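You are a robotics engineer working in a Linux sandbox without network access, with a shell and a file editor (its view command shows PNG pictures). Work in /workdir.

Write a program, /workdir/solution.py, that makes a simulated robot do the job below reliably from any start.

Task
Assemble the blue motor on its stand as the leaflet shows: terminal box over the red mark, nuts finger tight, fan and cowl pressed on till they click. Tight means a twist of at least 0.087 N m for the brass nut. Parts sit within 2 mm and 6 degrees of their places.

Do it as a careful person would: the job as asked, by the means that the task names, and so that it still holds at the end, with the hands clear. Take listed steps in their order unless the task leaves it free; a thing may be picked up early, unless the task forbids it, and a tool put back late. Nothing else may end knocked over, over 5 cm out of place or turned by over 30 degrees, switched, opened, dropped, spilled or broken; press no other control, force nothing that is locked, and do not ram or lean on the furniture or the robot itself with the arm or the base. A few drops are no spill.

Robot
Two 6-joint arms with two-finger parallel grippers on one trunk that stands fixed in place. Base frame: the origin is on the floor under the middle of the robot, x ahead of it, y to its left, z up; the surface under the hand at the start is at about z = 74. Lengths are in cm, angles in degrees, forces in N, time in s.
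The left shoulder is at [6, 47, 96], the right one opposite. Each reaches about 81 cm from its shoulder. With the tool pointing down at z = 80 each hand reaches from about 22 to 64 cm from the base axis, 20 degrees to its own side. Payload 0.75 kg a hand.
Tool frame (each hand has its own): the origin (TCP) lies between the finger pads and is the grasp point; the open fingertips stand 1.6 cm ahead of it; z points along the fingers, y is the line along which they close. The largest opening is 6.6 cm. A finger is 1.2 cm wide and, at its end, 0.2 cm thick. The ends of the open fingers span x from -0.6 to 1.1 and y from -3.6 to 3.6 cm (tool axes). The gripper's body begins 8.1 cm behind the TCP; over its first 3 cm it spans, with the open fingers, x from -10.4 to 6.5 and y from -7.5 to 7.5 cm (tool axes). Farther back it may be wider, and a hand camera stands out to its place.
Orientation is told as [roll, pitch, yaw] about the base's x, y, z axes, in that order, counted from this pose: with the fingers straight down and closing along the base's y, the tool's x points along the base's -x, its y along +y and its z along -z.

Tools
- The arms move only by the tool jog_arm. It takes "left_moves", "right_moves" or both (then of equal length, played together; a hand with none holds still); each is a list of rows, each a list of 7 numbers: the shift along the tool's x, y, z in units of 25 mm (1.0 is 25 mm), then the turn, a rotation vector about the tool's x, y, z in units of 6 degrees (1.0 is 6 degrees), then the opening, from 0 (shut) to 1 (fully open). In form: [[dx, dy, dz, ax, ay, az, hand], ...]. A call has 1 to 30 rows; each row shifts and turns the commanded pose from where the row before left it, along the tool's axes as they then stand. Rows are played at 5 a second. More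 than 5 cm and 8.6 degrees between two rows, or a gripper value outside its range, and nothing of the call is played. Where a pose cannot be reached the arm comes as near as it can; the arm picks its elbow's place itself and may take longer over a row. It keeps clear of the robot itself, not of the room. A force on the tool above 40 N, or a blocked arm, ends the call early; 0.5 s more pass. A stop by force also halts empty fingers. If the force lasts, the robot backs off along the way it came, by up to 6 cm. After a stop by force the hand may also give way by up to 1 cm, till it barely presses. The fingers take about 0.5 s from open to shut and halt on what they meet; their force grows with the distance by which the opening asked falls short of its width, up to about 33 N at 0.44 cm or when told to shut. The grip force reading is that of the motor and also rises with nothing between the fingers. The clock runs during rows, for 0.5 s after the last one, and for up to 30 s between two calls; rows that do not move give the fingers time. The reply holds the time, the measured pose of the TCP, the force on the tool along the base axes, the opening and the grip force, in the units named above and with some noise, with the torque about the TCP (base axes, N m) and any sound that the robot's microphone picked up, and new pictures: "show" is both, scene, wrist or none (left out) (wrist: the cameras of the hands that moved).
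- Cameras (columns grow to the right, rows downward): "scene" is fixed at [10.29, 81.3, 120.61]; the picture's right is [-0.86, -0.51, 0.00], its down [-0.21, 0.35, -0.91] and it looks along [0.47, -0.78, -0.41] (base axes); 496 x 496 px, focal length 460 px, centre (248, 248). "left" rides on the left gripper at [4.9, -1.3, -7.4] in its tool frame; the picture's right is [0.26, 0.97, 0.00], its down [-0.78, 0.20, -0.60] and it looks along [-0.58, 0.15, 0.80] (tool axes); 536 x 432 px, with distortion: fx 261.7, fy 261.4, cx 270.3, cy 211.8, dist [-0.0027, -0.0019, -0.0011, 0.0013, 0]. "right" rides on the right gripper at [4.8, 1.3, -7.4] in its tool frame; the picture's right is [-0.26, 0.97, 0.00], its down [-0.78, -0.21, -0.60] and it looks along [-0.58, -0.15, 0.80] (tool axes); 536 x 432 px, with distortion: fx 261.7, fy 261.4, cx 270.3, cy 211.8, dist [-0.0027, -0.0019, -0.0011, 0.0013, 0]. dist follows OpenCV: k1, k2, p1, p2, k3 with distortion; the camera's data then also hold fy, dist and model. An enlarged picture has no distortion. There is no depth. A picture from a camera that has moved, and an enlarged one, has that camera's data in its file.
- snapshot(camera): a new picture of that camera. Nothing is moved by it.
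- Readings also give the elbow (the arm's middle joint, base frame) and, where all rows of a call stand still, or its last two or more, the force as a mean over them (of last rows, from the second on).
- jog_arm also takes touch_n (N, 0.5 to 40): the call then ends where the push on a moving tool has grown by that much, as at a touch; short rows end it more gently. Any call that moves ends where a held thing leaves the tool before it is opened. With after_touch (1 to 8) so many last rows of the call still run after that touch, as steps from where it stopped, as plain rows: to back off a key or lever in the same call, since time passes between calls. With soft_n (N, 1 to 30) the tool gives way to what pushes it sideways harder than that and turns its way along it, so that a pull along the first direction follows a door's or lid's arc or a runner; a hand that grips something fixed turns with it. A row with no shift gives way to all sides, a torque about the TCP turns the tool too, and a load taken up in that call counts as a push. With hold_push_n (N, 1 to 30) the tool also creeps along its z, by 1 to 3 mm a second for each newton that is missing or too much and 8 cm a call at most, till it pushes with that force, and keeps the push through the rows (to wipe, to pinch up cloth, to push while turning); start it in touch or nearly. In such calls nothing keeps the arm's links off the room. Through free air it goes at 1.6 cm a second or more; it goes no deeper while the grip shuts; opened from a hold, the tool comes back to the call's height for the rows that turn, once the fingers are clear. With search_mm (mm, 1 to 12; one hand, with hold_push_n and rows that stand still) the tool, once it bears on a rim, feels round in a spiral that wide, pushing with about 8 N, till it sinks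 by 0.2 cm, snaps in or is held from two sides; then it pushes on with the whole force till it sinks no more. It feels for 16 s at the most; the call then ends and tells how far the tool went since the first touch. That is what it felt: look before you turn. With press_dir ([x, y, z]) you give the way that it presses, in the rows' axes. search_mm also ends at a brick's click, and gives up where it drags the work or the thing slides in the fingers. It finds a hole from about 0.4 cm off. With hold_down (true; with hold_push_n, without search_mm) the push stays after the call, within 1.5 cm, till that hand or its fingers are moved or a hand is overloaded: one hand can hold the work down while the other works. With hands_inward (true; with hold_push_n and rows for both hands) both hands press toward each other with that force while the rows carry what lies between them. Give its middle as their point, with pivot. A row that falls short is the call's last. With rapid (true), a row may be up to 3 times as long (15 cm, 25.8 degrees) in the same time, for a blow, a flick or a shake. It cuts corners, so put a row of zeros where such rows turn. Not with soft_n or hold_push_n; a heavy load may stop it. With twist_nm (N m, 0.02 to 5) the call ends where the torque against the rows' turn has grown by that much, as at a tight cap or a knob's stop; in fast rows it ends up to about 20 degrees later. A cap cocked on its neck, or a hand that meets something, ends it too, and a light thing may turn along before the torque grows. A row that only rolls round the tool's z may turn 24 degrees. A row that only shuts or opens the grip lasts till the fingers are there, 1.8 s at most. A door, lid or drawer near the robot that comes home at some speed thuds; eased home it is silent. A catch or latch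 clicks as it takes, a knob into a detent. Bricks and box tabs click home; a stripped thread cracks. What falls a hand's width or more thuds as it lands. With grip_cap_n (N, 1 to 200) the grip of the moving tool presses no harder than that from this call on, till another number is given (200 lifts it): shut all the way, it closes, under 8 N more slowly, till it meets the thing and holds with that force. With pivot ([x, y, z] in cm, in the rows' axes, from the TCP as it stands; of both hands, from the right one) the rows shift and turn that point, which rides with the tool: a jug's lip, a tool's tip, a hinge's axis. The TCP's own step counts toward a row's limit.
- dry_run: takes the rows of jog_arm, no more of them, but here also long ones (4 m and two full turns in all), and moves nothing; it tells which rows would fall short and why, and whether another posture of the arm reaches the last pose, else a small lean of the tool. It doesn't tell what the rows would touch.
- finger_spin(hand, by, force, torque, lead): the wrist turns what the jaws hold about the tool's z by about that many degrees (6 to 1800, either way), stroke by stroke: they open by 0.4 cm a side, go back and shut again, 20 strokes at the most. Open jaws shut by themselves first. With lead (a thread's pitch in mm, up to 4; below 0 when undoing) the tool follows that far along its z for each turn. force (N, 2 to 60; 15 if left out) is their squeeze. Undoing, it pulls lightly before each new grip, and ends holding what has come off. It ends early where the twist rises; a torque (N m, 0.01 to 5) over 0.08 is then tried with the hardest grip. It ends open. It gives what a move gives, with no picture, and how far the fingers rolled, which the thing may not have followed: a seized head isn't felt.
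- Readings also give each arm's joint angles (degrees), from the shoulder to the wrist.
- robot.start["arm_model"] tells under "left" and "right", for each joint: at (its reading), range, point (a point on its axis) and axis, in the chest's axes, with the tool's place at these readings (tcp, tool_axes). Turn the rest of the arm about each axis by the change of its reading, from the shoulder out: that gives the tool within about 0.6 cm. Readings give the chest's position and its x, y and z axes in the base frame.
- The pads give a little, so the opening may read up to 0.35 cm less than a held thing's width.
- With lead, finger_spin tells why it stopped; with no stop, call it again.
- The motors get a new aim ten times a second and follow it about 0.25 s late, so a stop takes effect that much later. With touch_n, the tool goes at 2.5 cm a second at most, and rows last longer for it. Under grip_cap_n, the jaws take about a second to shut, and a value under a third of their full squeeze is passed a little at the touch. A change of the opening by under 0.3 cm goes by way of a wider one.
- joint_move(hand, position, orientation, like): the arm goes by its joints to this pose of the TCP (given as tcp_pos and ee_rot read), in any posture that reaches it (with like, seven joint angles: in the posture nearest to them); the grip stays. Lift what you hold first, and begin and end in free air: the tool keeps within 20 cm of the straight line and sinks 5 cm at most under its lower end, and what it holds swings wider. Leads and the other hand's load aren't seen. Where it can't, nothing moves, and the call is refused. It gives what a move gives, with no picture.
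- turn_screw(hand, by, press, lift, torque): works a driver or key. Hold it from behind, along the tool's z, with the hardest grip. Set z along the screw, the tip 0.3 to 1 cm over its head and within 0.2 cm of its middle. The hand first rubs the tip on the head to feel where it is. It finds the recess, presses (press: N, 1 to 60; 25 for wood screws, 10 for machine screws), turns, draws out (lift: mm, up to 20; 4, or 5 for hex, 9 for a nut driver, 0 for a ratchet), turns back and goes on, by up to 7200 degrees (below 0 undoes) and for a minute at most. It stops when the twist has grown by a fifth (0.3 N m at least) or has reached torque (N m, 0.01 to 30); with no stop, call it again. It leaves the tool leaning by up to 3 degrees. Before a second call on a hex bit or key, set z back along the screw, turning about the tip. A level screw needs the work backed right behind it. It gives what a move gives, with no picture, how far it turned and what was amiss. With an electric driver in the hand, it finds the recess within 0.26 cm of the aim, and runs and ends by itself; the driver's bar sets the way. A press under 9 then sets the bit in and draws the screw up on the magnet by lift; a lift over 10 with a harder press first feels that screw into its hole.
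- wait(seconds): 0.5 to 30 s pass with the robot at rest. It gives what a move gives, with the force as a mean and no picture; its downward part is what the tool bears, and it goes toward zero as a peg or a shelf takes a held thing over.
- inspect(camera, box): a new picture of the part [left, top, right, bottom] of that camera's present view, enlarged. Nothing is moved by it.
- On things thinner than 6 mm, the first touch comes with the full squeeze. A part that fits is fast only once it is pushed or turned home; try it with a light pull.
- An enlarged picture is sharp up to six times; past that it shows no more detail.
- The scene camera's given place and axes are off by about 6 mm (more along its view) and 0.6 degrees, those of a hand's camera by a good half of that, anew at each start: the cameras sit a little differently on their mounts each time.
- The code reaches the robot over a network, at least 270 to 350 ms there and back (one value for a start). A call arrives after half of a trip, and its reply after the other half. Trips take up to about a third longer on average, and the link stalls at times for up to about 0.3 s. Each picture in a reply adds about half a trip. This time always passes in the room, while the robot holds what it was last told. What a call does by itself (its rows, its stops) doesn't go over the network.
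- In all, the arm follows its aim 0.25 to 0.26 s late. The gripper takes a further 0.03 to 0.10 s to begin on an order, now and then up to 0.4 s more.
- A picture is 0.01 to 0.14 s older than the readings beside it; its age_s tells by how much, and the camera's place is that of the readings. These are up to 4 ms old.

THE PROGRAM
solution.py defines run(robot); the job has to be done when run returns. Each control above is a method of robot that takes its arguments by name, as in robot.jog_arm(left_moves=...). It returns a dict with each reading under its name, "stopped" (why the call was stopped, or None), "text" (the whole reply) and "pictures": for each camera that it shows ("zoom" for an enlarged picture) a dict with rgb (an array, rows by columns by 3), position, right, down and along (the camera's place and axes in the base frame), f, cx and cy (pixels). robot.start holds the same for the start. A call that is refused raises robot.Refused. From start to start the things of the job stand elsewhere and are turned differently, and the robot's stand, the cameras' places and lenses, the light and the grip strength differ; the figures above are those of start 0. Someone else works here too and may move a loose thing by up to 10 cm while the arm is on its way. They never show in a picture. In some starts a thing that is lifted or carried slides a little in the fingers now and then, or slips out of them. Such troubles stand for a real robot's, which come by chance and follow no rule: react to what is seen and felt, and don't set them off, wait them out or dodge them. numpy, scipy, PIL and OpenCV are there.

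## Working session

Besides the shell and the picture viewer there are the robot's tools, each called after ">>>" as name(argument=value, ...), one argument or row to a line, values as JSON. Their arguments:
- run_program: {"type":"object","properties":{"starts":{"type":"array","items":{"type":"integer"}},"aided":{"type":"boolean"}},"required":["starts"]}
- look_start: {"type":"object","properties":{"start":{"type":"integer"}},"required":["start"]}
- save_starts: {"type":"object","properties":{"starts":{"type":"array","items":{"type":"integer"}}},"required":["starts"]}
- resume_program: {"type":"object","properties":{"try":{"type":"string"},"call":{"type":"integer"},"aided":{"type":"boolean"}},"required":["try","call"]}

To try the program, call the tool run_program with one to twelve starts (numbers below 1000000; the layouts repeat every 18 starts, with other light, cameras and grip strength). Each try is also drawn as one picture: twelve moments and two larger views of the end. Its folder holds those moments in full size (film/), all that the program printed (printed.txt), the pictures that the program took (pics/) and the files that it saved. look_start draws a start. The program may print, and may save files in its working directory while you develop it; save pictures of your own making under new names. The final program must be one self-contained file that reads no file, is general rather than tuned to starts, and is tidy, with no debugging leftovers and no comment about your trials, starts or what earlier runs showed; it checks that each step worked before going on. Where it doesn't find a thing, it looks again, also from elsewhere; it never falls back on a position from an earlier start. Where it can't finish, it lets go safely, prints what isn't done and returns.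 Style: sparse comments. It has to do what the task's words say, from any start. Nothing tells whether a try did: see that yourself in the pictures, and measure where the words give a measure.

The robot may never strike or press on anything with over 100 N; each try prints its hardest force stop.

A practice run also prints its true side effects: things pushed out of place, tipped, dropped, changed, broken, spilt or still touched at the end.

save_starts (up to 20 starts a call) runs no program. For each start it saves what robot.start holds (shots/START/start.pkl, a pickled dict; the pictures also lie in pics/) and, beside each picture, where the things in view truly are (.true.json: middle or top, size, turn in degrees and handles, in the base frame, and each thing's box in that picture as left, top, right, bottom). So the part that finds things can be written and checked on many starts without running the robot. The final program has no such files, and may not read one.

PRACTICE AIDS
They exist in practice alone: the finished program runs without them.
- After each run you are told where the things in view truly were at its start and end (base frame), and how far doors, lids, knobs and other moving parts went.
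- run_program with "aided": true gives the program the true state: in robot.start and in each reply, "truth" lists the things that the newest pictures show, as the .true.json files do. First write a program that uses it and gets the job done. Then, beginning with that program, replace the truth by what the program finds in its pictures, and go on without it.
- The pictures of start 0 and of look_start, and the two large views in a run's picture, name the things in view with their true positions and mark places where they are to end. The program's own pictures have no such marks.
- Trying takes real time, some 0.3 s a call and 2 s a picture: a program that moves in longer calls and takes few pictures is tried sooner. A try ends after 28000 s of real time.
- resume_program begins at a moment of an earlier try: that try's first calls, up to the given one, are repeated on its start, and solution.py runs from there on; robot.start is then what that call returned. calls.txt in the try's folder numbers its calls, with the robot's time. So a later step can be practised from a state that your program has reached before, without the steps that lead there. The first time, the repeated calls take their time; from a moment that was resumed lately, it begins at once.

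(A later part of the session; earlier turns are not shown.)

View /tmp/a.png

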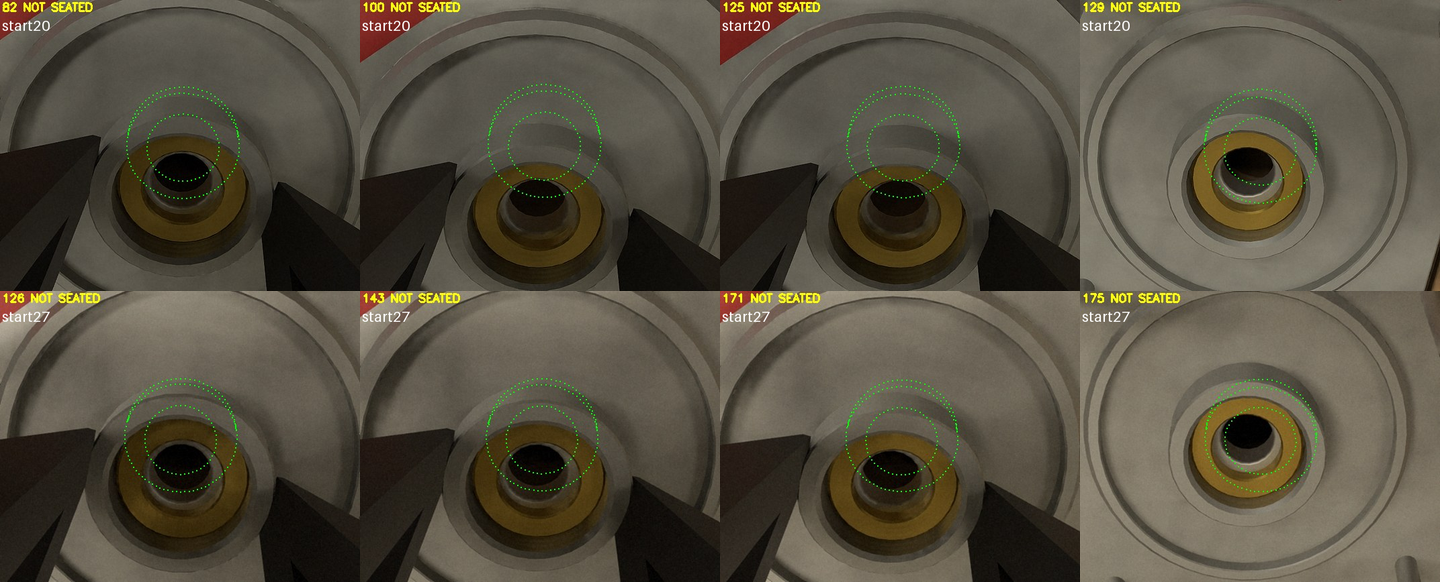

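```bash
cd /workdir && wc -l src/*.py
```

```text
  221 src/a_geom.py
  169 src/b_parts.py
  145 src/c_vision.py
  253 src/d_arm.py
  192 src/e_world.py
   85 src/f_move.py
  175 src/g_survey.py
  309 src/h_plan.py
  229 src/i_pick.py
  173 src/z_main.py
 1951 total
```

```bash
cd /workdir && cat src/a_geom.py src/b_parts.py src/c_vision.py
```

```text
"""Assembles the induction motor on its stand. Lengths are in cm, angles in degrees."""
import heapq
import math
import re
from collections import namedtuple
from contextlib import suppress

import cv2
import numpy as np
from scipy.linalg import block_diag
from scipy.spatial import ConvexHull
from scipy.spatial.transform import Rotation

BENCH = 74.0
UP = np.array([0.0, 0.0, 1.0])


# ---------------------------------------------------------------- frames

def norm(v):
    return float(np.linalg.norm(v))


def unit(v):
    v = np.asarray(v, float)
    return v / (np.linalg.norm(v, axis=-1, keepdims=True) + 1e-12)


def wrap(angle, period=360.0):
    return (angle + period / 2) % period - period / 2


def heading(v):
    return math.degrees(math.atan2(v[1], v[0]))


def angle_between(a, b):
    return math.degrees(math.acos(np.clip(unit(a) @ unit(b), -1, 1)))


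def rot(vector):
    return cv2.Rodrigues(np.radians(np.asarray(vector, float)))[0]


def rotvec(R):
    v = np.array([R[2, 1] - R[1, 2], R[0, 2] - R[2, 0], R[1, 0] - R[0, 1]]) / 2
    cos = (np.trace(R[:3, :3]) - 1) / 2
    if cos < -0.99:
        return np.degrees(Rotation.from_matrix(R[:3, :3]).as_rotvec())
    return unit(v) * math.degrees(math.atan2(norm(v), cos))


def rot_y(a):
    c, s = math.cos(math.radians(a)), math.sin(math.radians(a))
    return np.array([[c, 0, s], [0, 1, 0], [-s, 0, c]])


def rot_z(a):
    c, s = math.cos(math.radians(a)), math.sin(math.radians(a))
    return np.array([[c, -s, 0], [s, c, 0], [0, 0, 1]])


def swing(a, b):
    """The least rotation that takes direction a to direction b."""
    return rot(unit(np.cross(a, b)) * angle_between(a, b))


def frame(p=(0, 0, 0), R=None):
    T = np.eye(4)
    T[:3, 3] = p
    if R is not None:
        T[:3, :3] = R
    return T


def inv(T):
    return frame(-T[:3, :3].T @ T[:3, 3], T[:3, :3].T)


def carry(T, points):
    return np.asarray(points, float) @ T[:3, :3].T + T[:3, 3]


def shifted(T, d):
    return frame(d) @ T


def nudged(T, d):
    """T shifted by d[:3] and turned by d[3:] about its own origin, along the outer axes."""
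    return frame(T[:3, 3] + d[:3], rot(d[3:]) @ T[:3, :3])


def gap_to(A, B):
    """The nudge that takes A to B."""
    return np.r_[B[:3, 3] - A[:3, 3], rotvec(B[:3, :3] @ A[:3, :3].T)]


# ---------------------------------------------------------------- shapes

def ring(radius, z, n):
    a = (np.arange(n) + 0.5) * 2 * np.pi / n
    return np.c_[radius * np.cos(a), radius * np.sin(a), np.full(n, z)]


class Shape:
    """Turned solids and convex prisms along the local z axis, with their edges."""

    def __init__(self, spacing):
        self.spacing = spacing
        self.creases = np.zeros((0, 11))
        self.flanks = np.zeros((0, 7))
        self.skins = np.zeros((0, 6))
        self.hulls = []
        self.labels = []
        self.spots = {}

    def _crease(self, points, tangents, outward, weight, label):
        n = len(points)
        self.labels.append(label)
        rows = np.c_[points, np.broadcast_to(tangents, (n, 3)), np.broadcast_to(outward, (n, 3)),
                     np.full(n, weight), np.full(n, len(self.labels) - 1)]
        self.creases = np.r_[self.creases, rows]

    def turned(self, profile, at=(0, 0), weight=1.0):
        """The profile runs up the outside and down the inside: (radius, z[, edge weight])."""
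        pts = np.array([p[:2] for p in profile], float)
        along = unit(np.diff(pts, axis=0))
        normals = np.c_[along[:, 1], -along[:, 0]]
        for i, (r, z) in enumerate(pts):
            w = weight * (profile[i][2] if len(profile[i]) > 2 else 1)
            if r > 0 and w > 0:
                a = np.linspace(0, 2 * np.pi, max(14, int(2 * np.pi * r / self.spacing)), endpoint=False)
                out = np.c_[np.cos(a), np.sin(a), 0 * a]
                nr, nz = unit(normals[max(i - 1, 0)] + normals[min(i, len(normals) - 1)])
                self._crease(out * r + [*at, z], np.cross(UP, out), out * nr + UP * nz, w, ('ring', r, z))
        for (r0, z0), (r1, z1) in zip(pts, pts[1:]):
            self.skins = np.r_[self.skins, [[*at, r0, z0, r1, z1]]]
            n = int((z1 - z0) / self.spacing)
            if n > 0 and weight > 0:
                self.labels.append(('flank', r0, z0))
                rows = [[*at, r0 + (r1 - r0) * t, z0 + (z1 - z0) * t, (r1 - r0) / (z1 - z0), weight,
                         len(self.labels) - 1] for t in (np.arange(n) + 0.5) / n]
                self.flanks = np.r_[self.flanks, rows]
        return self

    def line(self, a, b, outward=UP, weight=1.0):
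        a, b = np.array(a, float), np.array(b, float)
        n = max(2, int(norm(b - a) / self.spacing))
        t = (np.arange(n)[:, None] + 0.8) / (n + 0.6)
        side = unit(np.array(outward) * [1, 1, 0])
        self._crease(a + (b - a) * t, unit(b - a), unit(outward), weight,
                     ('line', round(a @ side, 3), (a[2] + b[2]) / 2))
        return self

    def prism(self, corners, z0, z1, weights=(1, 1, 1)):
        """Corners run anticlockwise; the weights are those of the bottom, upright and top edges."""
        c = np.c_[np.array(corners, float), np.zeros(len(corners))]
        after = np.roll(c, -1, axis=0)
        out = unit(np.cross(after - c, UP))
        self.hulls.append(np.r_[np.c_[out, (out * c).sum(1)], [[0, 0, 1, z1], [0, 0, -1, -z0]]])
        for i, (a, b) in enumerate(zip(c, after)):
            edges = ((a + UP * z0, b + UP * z0, out[i] - 0.01 * UP), (a + UP * z0, a + UP * z1, out[i] + out[i - 1]),
                     (a + UP * z1, b + UP * z1, out[i] + UP))
            for edge, w in zip(edges, weights):
                if w > 0:
                    self.line(*edge, w)
        return self

    def box(self, x0, x1, y0, y1, z0, z1, weights=(1, 1, 1)):
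        return self.prism([(x0, y0), (x1, y0), (x1, y1), (x0, y1)], z0, z1, weights)

    def hull(self, points):
        self.hulls.append(ConvexHull(points).equations * [1, 1, 1, -1])
        return self

    def paint(self, colour, radius, z, at=(0, 0)):
        """A ring of points at which the surface has this colour."""
        self.spots[colour] = np.r_[self.spots.get(colour, np.zeros((0, 3))), ring(radius, z, 8) + [*at, 0]]
        return self

    def outline(self, eye):
        """Edge samples that the eye sees, as rows: point, tangent, outward direction, weight, edge number."""
        rows = [self.creases]
        f = self.flanks
        towards = eye[:2] - f[:, :2]
        cos = (f[:, 2] + f[:, 4] * (eye[2] - f[:, 3])) / (np.linalg.norm(towards, axis=1) + 1e-9)
        keep = np.abs(cos) < 0.9
        f, towards, cos = f[keep], towards[keep], cos[keep]
        for side in (-1, 1):
            a = np.arctan2(towards[:, 1], towards[:, 0]) + side * np.arccos(cos)
            out = np.c_[np.cos(a), np.sin(a), 0 * a]
            rows.append(np.c_[f[:, [0, 1, 3]] + out * f[:, 2:3], unit(out * f[:, 4:5] + UP), out, f[:, 5:7]])
        rows = np.concatenate(rows)
        return rows[~self.hides(rows[:, :3] + 0.02 * rows[:, 6:9] + 0.003 * UP, eye)]

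    def hides(self, points, eye):
        """Which points have this shape between them and the eye."""
        d = eye - points
        d[np.abs(d) < 1e-7] = 1e-7
        x, y, r0, z0, r1, z1 = self.skins.T
        px, py, pz = points[:, 0:1] - x, points[:, 1:2] - y, points[:, 2:3] - z0
        dx, dy, dz = d[:, 0:1], d[:, 1:2], d[:, 2:3]
        flat = np.abs(z1 - z0) < 1e-6
        t = -pz / dz
        r = np.hypot(px + t * dx, py + t * dy)
        hit = flat & (t > 0) & (t < 1) & ((r - r0) * (r - r1) < 0)
        slope = (r1 - r0) / np.where(flat, 1, z1 - z0)
        radius, rate = r0 + slope * pz, slope * dz
        a = dx * dx + dy * dy - rate * rate + 1e-12
        b = px * dx + py * dy - radius * rate
        square = b * b - a * (px * px + py * py - radius * radius)
        root = np.sqrt(np.maximum(square, 0))
        for t in ((-b - root) / a, (-b + root) / a):
            z = pz + t * dz
            hit |= (square > 0) & (t > 0) & (t < 1) & (z * (z - z1 + z0) < 0)
        hidden = hit.any(1)
        for planes in self.hulls:
            rate = d @ planes[:, :3].T + 1e-12
            t = (planes[:, 3] - points @ planes[:, :3].T) / rate
            hidden |= np.where(rate < 0, t, 0).max(1, initial=0) < np.where(rate > 0, t, 1).min(1, initial=1)
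        return hidden


# ---------------------------------------------------------------- the parts

DECK = BENCH + 4.1
TRAY_TOP = BENCH + 1.0
RIM = 0.87
RODS = [(3.677 * x, 3.677 * y) for x, y in ((1, 1), (-1, -1), (1, -1), (-1, 1))]
CUP = (0, 5.85)


def stand_shape():
    """Origin in the middle of the base plate's top; x points to the red mark."""
    s = Shape(0.3).box(-7, 7, -7, 7, -4.1, -0.7, (0.2, 0.3, 0.5))
    s.box(-5.52, 5.52, -5.52, 5.52, -0.7, -0.22, (0, 0, 0.3))
    s.box(-4.7, 4.7, -4.7, 4.7, -0.3, -0.02, (0, 0, 1)).box(3.9, 4.72, -1.4, 1.4, 0, 0.02, (0, 0, 1))
    s.turned([(3.6, 0), (3.6, 0.22), (3.52, 0.3, 0), (3.35, 0.3), (3.35, 0)], weight=0.5)
    s.turned([(1.71, 0), (1.71, 0.86), (1.42, 0.87, 0), (1.35, 0.81), (1.33, 0, 0), (0.6, 0), (0, 0)])
    for x, y in RODS:
        s.turned([(0.273, 0), (0.273, 7.93, 0), (0.16, 8.05), (0, 8.05)], (x, y))
        s.turned([(0.36, -0.7, 0), (0.36, -0.63), (0, -0.63)], (6.2 * np.sign(x), 6.2 * np.sign(y)))
    return s.paint('red', 0.1, 0.06, (4.3, 0.7)).paint('red', 0.1, 0.06, (4.3, -0.7)).paint('grey', 2.6, 0.05)


def stator_shape():
    """x points to the terminal box, y to the capacitor's cup."""
    s = Shape(0.25).turned([(4.0, 0, 0.3), (4.0, 6.6), (3.64, 6.57), (3.64, 4.6, 0), (3.46, 4.6, 0), (3.46, 5.53, 0.3),
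                            (3.16, 5.84, 0.5), (2.52, 5.84, 0.5), (2.22, 5.53, 0.5), (2.2, 4.7, 0), (2.1, 4.7, 0),
                            (2.1, 1.0, 0)])
    for at in RODS:
        for z in (0, 5.7):
            s.turned([(0.74, z, 0.5), (0.74, z + 0.89), (0.43, z + 0.9, 0.5), (0.365, z + 0.83), (0.36, z, 0)], at, 1.5)
    s.turned([(1.5, 1.2, 0), (1.5, 3.48), (1.31, 3.46), (1.31, 1.4, 0), (0, 1.4)], CUP)
    s.box(3.8, 6.1, -1.96, 1.96, 1.7, 5.35, (0, 0.2, 0.2))
    return s.paint('blue', 3.82, 6.65).paint('blue', 4.05, 6.1).paint('brown', 2.8, 5.9).paint('dark', 0.8, 3.5, CUP)


def shield_shape():
    s = Shape(0.25).turned([(3.6, 0, 0), (3.6, 0.22, 0), (4.2, 0.22, 0.5), (4.2, 0.78), (3.88, 0.8, 0.3),
                            (3.88, 1.08, 0.3), (3.61, 1.15, 0.3), (3.61, 0.8, 0.3), (1.8, 0.8), (1.79, 2.06),
                            (0.58, 2.04, 2), (0.57, 1.0, 0)])
    for at in RODS:
        s.turned([(0.72, 0.22, 0.5), (0.72, 0.78), (0.44, 0.8, 0.5), (0.36, 0.71), (0.36, 0.22, 0)], at, 1.5)
    return s.paint('grey', 2.9, 0.85).paint('grey', 1.3, 2.1)


def cowl_shape():
    slots = [(r, 3.1, 0.4) for r in (3.43, 3.1, 2.79, 2.46, 2.14, 1.82)]
    s = Shape(0.25).turned([(4.2, 0.05), (4.2, 3.1), *slots, (1.49, 3.1), (1.49, 4.1), (0, 4.1)])
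    return s.paint('blue', 3.8, 3.15).paint('blue', 0.9, 4.15)


def fan_shape():
    s = Shape(0.15).turned([(3.4, 0, 0.5), (3.4, 0.15), (0.9, 0.15, 0), (0.9, 2.07, 1.5), (0.48, 2.1), (0.41, 2.02),
                            (0.41, 0, 0)])
    return s.paint('grey', 2.6, 0.2).paint('grey', 0.7, 2.15)


def rotor_shape():
    s = Shape(0.15).turned([(0, 0), (0.5, 0), (0.5, 4.65), (1.65, 4.65), (2.0, 5.1), (2.0, 7.96), (1.7, 8.37, 0.5),
                            (0.7, 8.38), (0.7, 9.68), (0.5, 9.7, 0.5), (0.5, 11.68), (0.4, 11.72, 0.5), (0.4, 13.46),
                            (0, 13.5)])
    return s.paint('dark', 2.05, 7.2).paint('dark', 2.05, 6.0).paint('grey', 1.3, 8.45)


def capacitor_shape():
    s = Shape(0.15).turned([(0, 0), (1.25, 0), (1.25, 3.58), (1.25, 4.39), (1.25, 5.05), (1.05, 5.21), (0, 5.21)])
    return s.paint('dark', 0.6, 5.26).paint('dark', 1.3, 4.0).paint('pale', 1.3, 2.2)


def bearing_shape():
    s = Shape(0.1).turned([(0.5, 0, 0.5), (1.3, 0, 0.5), (1.3, 0.79), (1.08, 0.81, 1.5), (0.71, 0.81), (0.51, 0.78),
                           (0.5, 0, 0)])
    return s.paint('red', 0.9, 0.85)


def spacer_shape():
    s = Shape(0.1).turned([(0.72, 0, 0), (1.25, 0), (1.25, 0.4), (0.8, 0.4), (0.72, 0, 0)])
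    return s.paint('brass', 1.02, 0.44)


def washer_shape():
    s = Shape(0.08).turned([(0.68, 0.025, 0.3), (0.68, 0.175, 0.5), (0.655, 0.2), (0.345, 0.2), (0.32, 0.175, 0),
                            (0.32, 0.025, 0.4)])
    return s.paint('grey', 0.53, 0.24)


def nut_shape():
    """The flats face x."""
    corners = [rot_z(30 + 60 * i)[:2, 0] * 0.693 for i in range(6)]
    s = Shape(0.07).prism(corners, 0, 1.1, (0.7, 0.7, 1)).turned([(0.4, 1.1, 0), (0.315, 1.1, 1.5), (0, 1.1)])
    return s.paint('brass', 0.47, 1.14)


def block_shape():
    s = Shape(0.3).box(-3.45, 3.45, -3.45, 3.45, 0.2, 5.35, (0.5, 0.3, 0.5)).box(-4.4, 4.4, -4.4, 4.4, 0, 0.2, (0, 0, 1))
    s.turned([(1, 5.35, 0), (0.58, 5.35, 3), (0, 5.35)])
    return s.paint('dark', 0.2, 5.4).paint('brown', 2.0, 5.4)


def fingertip_shape(side):
    """One finger's end in the tool's frame, with the jaws shut."""
    tip = np.array([(-0.17, -0.02, 1.58), (0.83, -0.02, 1.58), (0.83, 0.15, 1.58), (-0.17, 0.15, 1.58)]) * [1, side, 1]
    top = np.array([(-0.97, 0.2, -0.6), (1.25, 0.2, -0.6), (1.25, 1.15, -0.6), (-0.97, 1.15, -0.6)]) * [1, side, 1]
    s = Shape(0.1).hull(np.r_[tip, top])
    for i in range(4):
        s.line(tip[i], top[i], np.sign(tip[i] - tip.mean(0)))
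        s.line(tip[i], tip[i - 1], unit(tip[i] + tip[i - 1] - 2 * tip.mean(0)) + UP)
    return s


FINGERTIPS = {side: fingertip_shape(side) for side in (-1, 1)}
# Sections of a finger: z, x from, x to, y from, y to.
FINGER = np.array([(1.58, -0.17, 0.83, 0, 0.17), (-0.6, -0.97, 1.25, 0.2, 1.15), (-3.2, -1.9, 1.85, 0.4, 2.0),
                   (-4.0, -2.2, 2.6, 0.45, 2.15), (-5.6, -2.4, 2.6, 0.45, 2.15), (-7.3, -1.9, 1.9, 0.45, 2.3)])
FINGER_POINTS = np.array([(x0 + (x1 - x0) * t, y, z) for a, b in zip(FINGER, FINGER[1:])
                          for z, x0, x1, y0, y1 in np.linspace(a, b, int((a[0] - b[0]) / 0.5), endpoint=False)
                          for t in np.linspace(0, 1, int(2.5 + (x1 - x0) / 0.8)) for y in (y0, y1)])
# Boxes round the gripper's body and cameras: least and greatest x, y, z.
BODY = np.array([[(-3.7, -7.6, -12), (3.7, 7.6, -7.3)], [(3.5, -2.3, -11), (6.6, 2.3, -6.2)],
                 [(-11.9, -2.5, -16), (-3, 2.5, -8.6)], [(-4, -4, -24), (4, 4, -12)]])
BODY_CORNERS = np.array([(box[i, 0], box[j, 1], box[k, 2]) for box in BODY for i, j, k in np.ndindex(2, 2, 2)])


class Kind:
    """A sort of part. Its bulk is a list of upright cylinders: x, y, radius, z from, z to."""

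    def __init__(self, name, shape, bulk, period=0, levels=(BENCH,), lying=None, weight=0.0):
        self.name, self.shape, self.period, self.levels, self.lying = name, shape, period, levels, lying
        self.bulk, self.weight = np.array(bulk, float), weight
        self.radius = float(max(np.hypot(x, y) + r for x, y, r, _, _ in bulk))
        self.height = float(self.bulk[:, 4].max())
        self.span = math.hypot(self.radius, self.height / 2)
        self.relay = 2.5 if self.span > 2 and name != 'rotor' else 12
        self.cloud = np.concatenate([ring(r, z, int(5 + 4 * r)) + [x, y, 0] for x, y, r, z0, z1 in bulk
                                     for z in np.linspace(z0, z1, int(2 + (z1 - z0) / 2))])


SMALL_LEVELS = (TRAY_TOP, BENCH)
STAND = Kind('stand', stand_shape(), [(0, 0, 1.72, 0, 0.87), (0, 0, 7.3, -4, 0), *[(x, y, 0.28, 0, 8.05) for x, y in RODS],
                                      *[(1.25 * x, 1.25 * y, 3.2, -4, -0.5) for x, y in RODS]], 360, (DECK,))
STATOR = Kind('stator', stator_shape(), [(0, 0, 4.15, 0, 6.6), (*CUP, 1.5, 1.2, 3.5), (5.1, 1, 1.15, 1.7, 5.35),
                                         (5.1, -1, 1.15, 1.7, 5.35), *[(x, y, 0.75, 0, 6.6) for x, y in RODS]], 360,
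              weight=0.8)
SHIELD = Kind('end shield', shield_shape(), [(0, 0, 4.2, 0, 0.8), (0, 0, 1.8, 0, 2.1),
                                             *[(x, y, 0.72, 0.2, 0.8) for x, y in RODS]], 90, (BENCH + 0.13,))
COWL = Kind('cowl', cowl_shape(), [(0, 0, 4.2, 0, 3.1), (0, 0, 1.5, 3.1, 4.1)])
FAN = Kind('fan', fan_shape(), [(0, 0, 3.4, 0, 1.15), (0, 0, 0.9, 0, 2.1)])
ROTOR = Kind('rotor', rotor_shape(), [(0, 0, 0.5, 0, 13.5), (0, 0, 2.0, 4.7, 8.35)], 0, (BENCH, BENCH + 0.7), 2.0, 0.35)
CAPACITOR = Kind('capacitor', capacitor_shape(), [(0, 0, 1.25, 0, 5.2)], lying=1.25)
BEARING = Kind('bearing', bearing_shape(), [(0, 0, 1.3, 0, 0.8)], levels=SMALL_LEVELS)
SPACER = Kind('spacer ring', spacer_shape(), [(0, 0, 1.25, 0, 0.4)], levels=(TRAY_TOP + 0.7, *SMALL_LEVELS))
WASHER = Kind('washer', washer_shape(), [(0, 0, 0.7, 0, 0.2)], levels=(TRAY_TOP + 0.9, *SMALL_LEVELS))
NUT = Kind('nut', nut_shape(), [(0, 0, 0.69, 0, 1.1)], 60, SMALL_LEVELS, lying=0.6)
BLOCK = Kind('wooden block', block_shape(), [(0, 0, 5.8, 0, 0.2), *[(x / 2, y / 2, 2.3, 0, 5.35) for x, y in RODS]], 90)
NEEDED = {STATOR: 1, COWL: 1, SHIELD: 1, FAN: 1, ROTOR: 1, CAPACITOR: 1, BLOCK: 1, BEARING: 2, SPACER: 1, NUT: 4, WASHER: 4}


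def spread(xy, z, tilt, turn):
    return np.diag(np.square([xy, xy, z, tilt, tilt, turn]))


class Thing:
    """A part and its pose, told relative to what carries it: 'bench', 'stand', 'left' or 'right'."""

    def __init__(self, kind, anchor, local, doubt=None, shape=None):
        self.kind, self.anchor, self.local, self.doubt = kind, anchor, local, doubt
        self.shape = shape or kind.shape
        self.match = self.seen = self.tint = 0.0


# ---------------------------------------------------------------- pictures

class View:
    """One picture, with the best known pose of its camera."""

    def __init__(self, picture):
        self.f, self.centre = picture['f'], np.array([picture['cx'], picture['cy']])
        self.rgb = np.ascontiguousarray(picture['rgb'])
        if 'dist' in picture:
            ideal = np.array([[self.f, 0, self.centre[0]], [0, self.f, self.centre[1]], [0, 0, 1]])
            lens = ideal.copy()
            lens[1, 1] = picture['fy']
            maps = cv2.initUndistortRectifyMap(lens, np.array(picture['dist'], float), None, ideal,
                                               self.rgb.shape[1::-1], cv2.CV_32FC1)
            self.rgb = cv2.remap(self.rgb, *maps, cv2.INTER_CUBIC, borderMode=cv2.BORDER_REPLICATE)
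        u, _, vt = np.linalg.svd(np.array([picture['right'], picture['down'], picture['along']], float).T)
        self.read = frame(picture['position'], u @ vt)
        self.pose = self.read
        self.size = np.array(self.rgb.shape[1::-1])
        self.free = np.ones(self.rgb.shape[:2], np.uint8)
        self.cache = {}
        tone = cv2.GaussianBlur(np.log(self.rgb.astype(np.float32) + 30), (0, 0), 0.9)
        self.gx = cv2.Sobel(tone, cv2.CV_32F, 1, 0, scale=0.125)
        self.gy = cv2.Sobel(tone, cv2.CV_32F, 0, 1, scale=0.125)
        self.grain = max(0.005, float(np.median(np.sqrt((self.gx[::3, ::3] ** 2 + self.gy[::3, ::3] ** 2).sum(2)))))

    def lens(self):
        return self.f, self.centre, self.size, self.read

    def pixels(self, local):
        return self.centre + self.f * local[..., :2] / np.maximum(local[..., 2:], 0.3)

    def project(self, points):
        return self.pixels(carry(inv(self.pose), points))

    def shows(self, uv, margin=3):
        inside = ((uv > margin) & (uv < self.size - 1 - margin)).all(-1)
        at = np.clip(np.rint(uv).astype(int), 0, self.size - 1)
        return inside & (self.free[at[..., 1], at[..., 0]] > 0)

    def normals(self, local, tangents):
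        t = tangents[:, :2] - local[:, :2] / local[:, 2:] * tangents[:, 2:]
        return unit(np.c_[-t[:, 1], t[:, 0]])

    def edges_across(self, uv, normals, reach):
        """Places and strengths of the edges met along each normal."""
        steps = np.arange(-reach - 1, reach + 2)
        at = (uv[:, None] + normals[:, None] * steps[:, None]).astype(np.float32)
        gx, gy = (cv2.remap(g, at, None, cv2.INTER_LINEAR) for g in (self.gx, self.gy))
        nx, ny = normals[:, 0, None, None], normals[:, 1, None, None]
        across = np.sqrt(((gx * nx + gy * ny) ** 2).sum(2))
        along = np.sqrt(((gy * nx - gx * ny) ** 2).sum(2))[:, 1:-1]
        before, here, after = across[:, :-2], across[:, 1:-1], across[:, 2:]
        peak = (here >= before) & (here > after) & (here > 2 * along) & (here > 1.8 * self.grain)
        peak &= cv2.remap(self.free, at, None, cv2.INTER_NEAREST)[:, 1:-1] > 0
        offset = steps[1:-1] + peak * 0.5 * (before - after) / (before - 2 * here + after - 1e-9)
        return offset, peak * here ** 2 / (here ** 2 + (5 * self.grain) ** 2)

    def field(self, blur):
        """Edge directions as doubled angles, so that they can be blurred and summed."""
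        blur = round(1.4 ** round(math.log(max(blur, 0.7), 1.4)), 1)
        if blur not in self.cache:
            xx, yy, xy = (self.gx ** 2).sum(2), (self.gy ** 2).sum(2), (self.gx * self.gy).sum(2)
            scale = self.free / (xx + yy + (4 * self.grain) ** 2)
            self.cache[blur] = cv2.GaussianBlur(np.dstack([(xx - yy) * scale, 2 * xy * scale]), (0, 0), blur)
        return self.cache[blur]

    def colour(self, name):
        if name not in self.cache:
            r, g, b = cv2.split(np.log(cv2.GaussianBlur(self.rgb, (0, 0), 0.7).astype(np.float32) + 6))
            light = g - np.median(g[self.free > 0])
            tests = {'grey': lambda: np.minimum(np.minimum(0.4 - r + b, 0.25 + r - b), light + 0.9),
                     'pale': lambda: np.minimum(np.minimum(0.52 - r + b, 0.25 + r - b), light + 0.7),
                     'blue': lambda: b - r - 0.25,
                     'red': lambda: np.minimum(r - g - 0.35, r - 2 * g + b - 0.15),
                     'brass': lambda: np.minimum(g - b - 0.55, 3 * g - 2 * r - b - 0.1),
                     'brown': lambda: r - b - 0.3,
                     'dark': lambda: -0.3 - light}
            self.cache[name] = np.clip(0.5 + tests[name]() / 0.16, 0, 1).astype(np.float32)
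        return self.cache[name]

    def edges_of(self, shape, M, blockers=()):
        """The outline that the picture should show of a shape at M in the camera's frame."""
        rows = shape.outline(inv(M)[:3, 3])
        local = carry(M, rows[:, :3])
        keep = self.shows(self.pixels(local))
        lifted = carry(M, rows[:, :3] + 0.03 * rows[:, 6:9] + 0.03 * UP)
        for other, N in blockers:
            keep[keep] = ~other.hides(carry(inv(N), lifted[keep]), inv(N)[:3, 3])
        return rows[keep], rows[keep, 9].sum() / (rows[:, 9].sum() + 1e-9)

    def tint(self, shape, M, shifts=np.zeros((1, 3))):
        """How well the colours agree, for each shift of the shape."""
        worst, counted = np.ones(len(shifts)), np.zeros(len(shifts))
        for name, spots in shape.spots.items():
            spots = spots[~shape.hides(spots, inv(M)[:3, 3])]
            if len(spots):
                uv = self.pixels(carry(M, spots) + shifts[:, None]).astype(np.float32)
                shown = self.shows(uv)
                hits = cv2.remap(self.colour(name), uv, None, cv2.INTER_LINEAR) * shown
                worst = np.minimum(worst, (hits.sum(1) + 0.3) / (shown.sum(1) + 0.5))
                counted += shown.sum(1)
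        return worst * (counted >= 4)

    def likeness(self, rows, M, shifts, blur):
        """How well the edges agree, for each shift of the outline."""
        rows = rows[::len(rows) // 160 + 1]
        local = carry(M, rows[:, :3])
        nx, ny = self.normals(local, rows[:, 3:6] @ M[:3, :3].T).T
        pattern = np.c_[nx * nx - ny * ny, 2 * nx * ny] * rows[:, 9:10] / rows[:, 9].sum()
        uv = self.pixels(local.astype(np.float32) + shifts[:, None].astype(np.float32)).astype(np.float32)
        return cv2.remap(self.field(blur), uv, None, cv2.INTER_LINEAR).reshape(len(shifts), -1) @ pattern.ravel()

    def candidates(self, shape, rests, centre, radius, step, count):
        """The likeliest poses of a shape that lies in one of the given ways near centre."""
        into = inv(self.pose)
        tile = min(2 * radius, 8.0)
        line = np.arange(-tile / 2 + step / 2, tile / 2, step)
        grid = np.array([(x, y, 0) for x in line for y in line])
        shifts = grid @ into[:3, :3].T
        n = math.ceil(2 * radius / tile)
        found = []
        for i, j in np.ndindex(n, n):
            middle = np.r_[centre[:2] + (np.array([i, j]) - (n - 1) / 2) * tile, 0]
            for rest in rests:
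                M = into @ shifted(rest, middle)
                if M[2, 3] < 5 or (np.abs(self.pixels(M[:3, 3]) - self.size / 2) >
                                   self.size / 2 + (tile + 4) * self.f / M[2, 3]).any():
                    continue
                tint = self.tint(shape, M, shifts)
                keep = np.flatnonzero(tint > 0.45)
                if len(keep):
                    blur = max(0.7, 0.5 * step * self.f / M[2, 3])
                    score = self.likeness(shape.outline(inv(M)[:3, 3]), M, shifts[keep], blur) * tint[keep]
                    score *= math.hypot(1, blur / 2)
                    found += [(score[k], shifted(rest, middle + grid[keep[k]])) for k in np.argsort(-score)[:25]]
        best = []
        for _, T in sorted(found, key=lambda f: -f[0]):
            if all(norm(T[:3, 3] - B[:3, 3]) > 3 * step or np.trace(T[:3, :3].T @ B[:3, :3]) < 2 for B in best):
                best.append(T)
                if len(best) == count:
                    break
        return best
```

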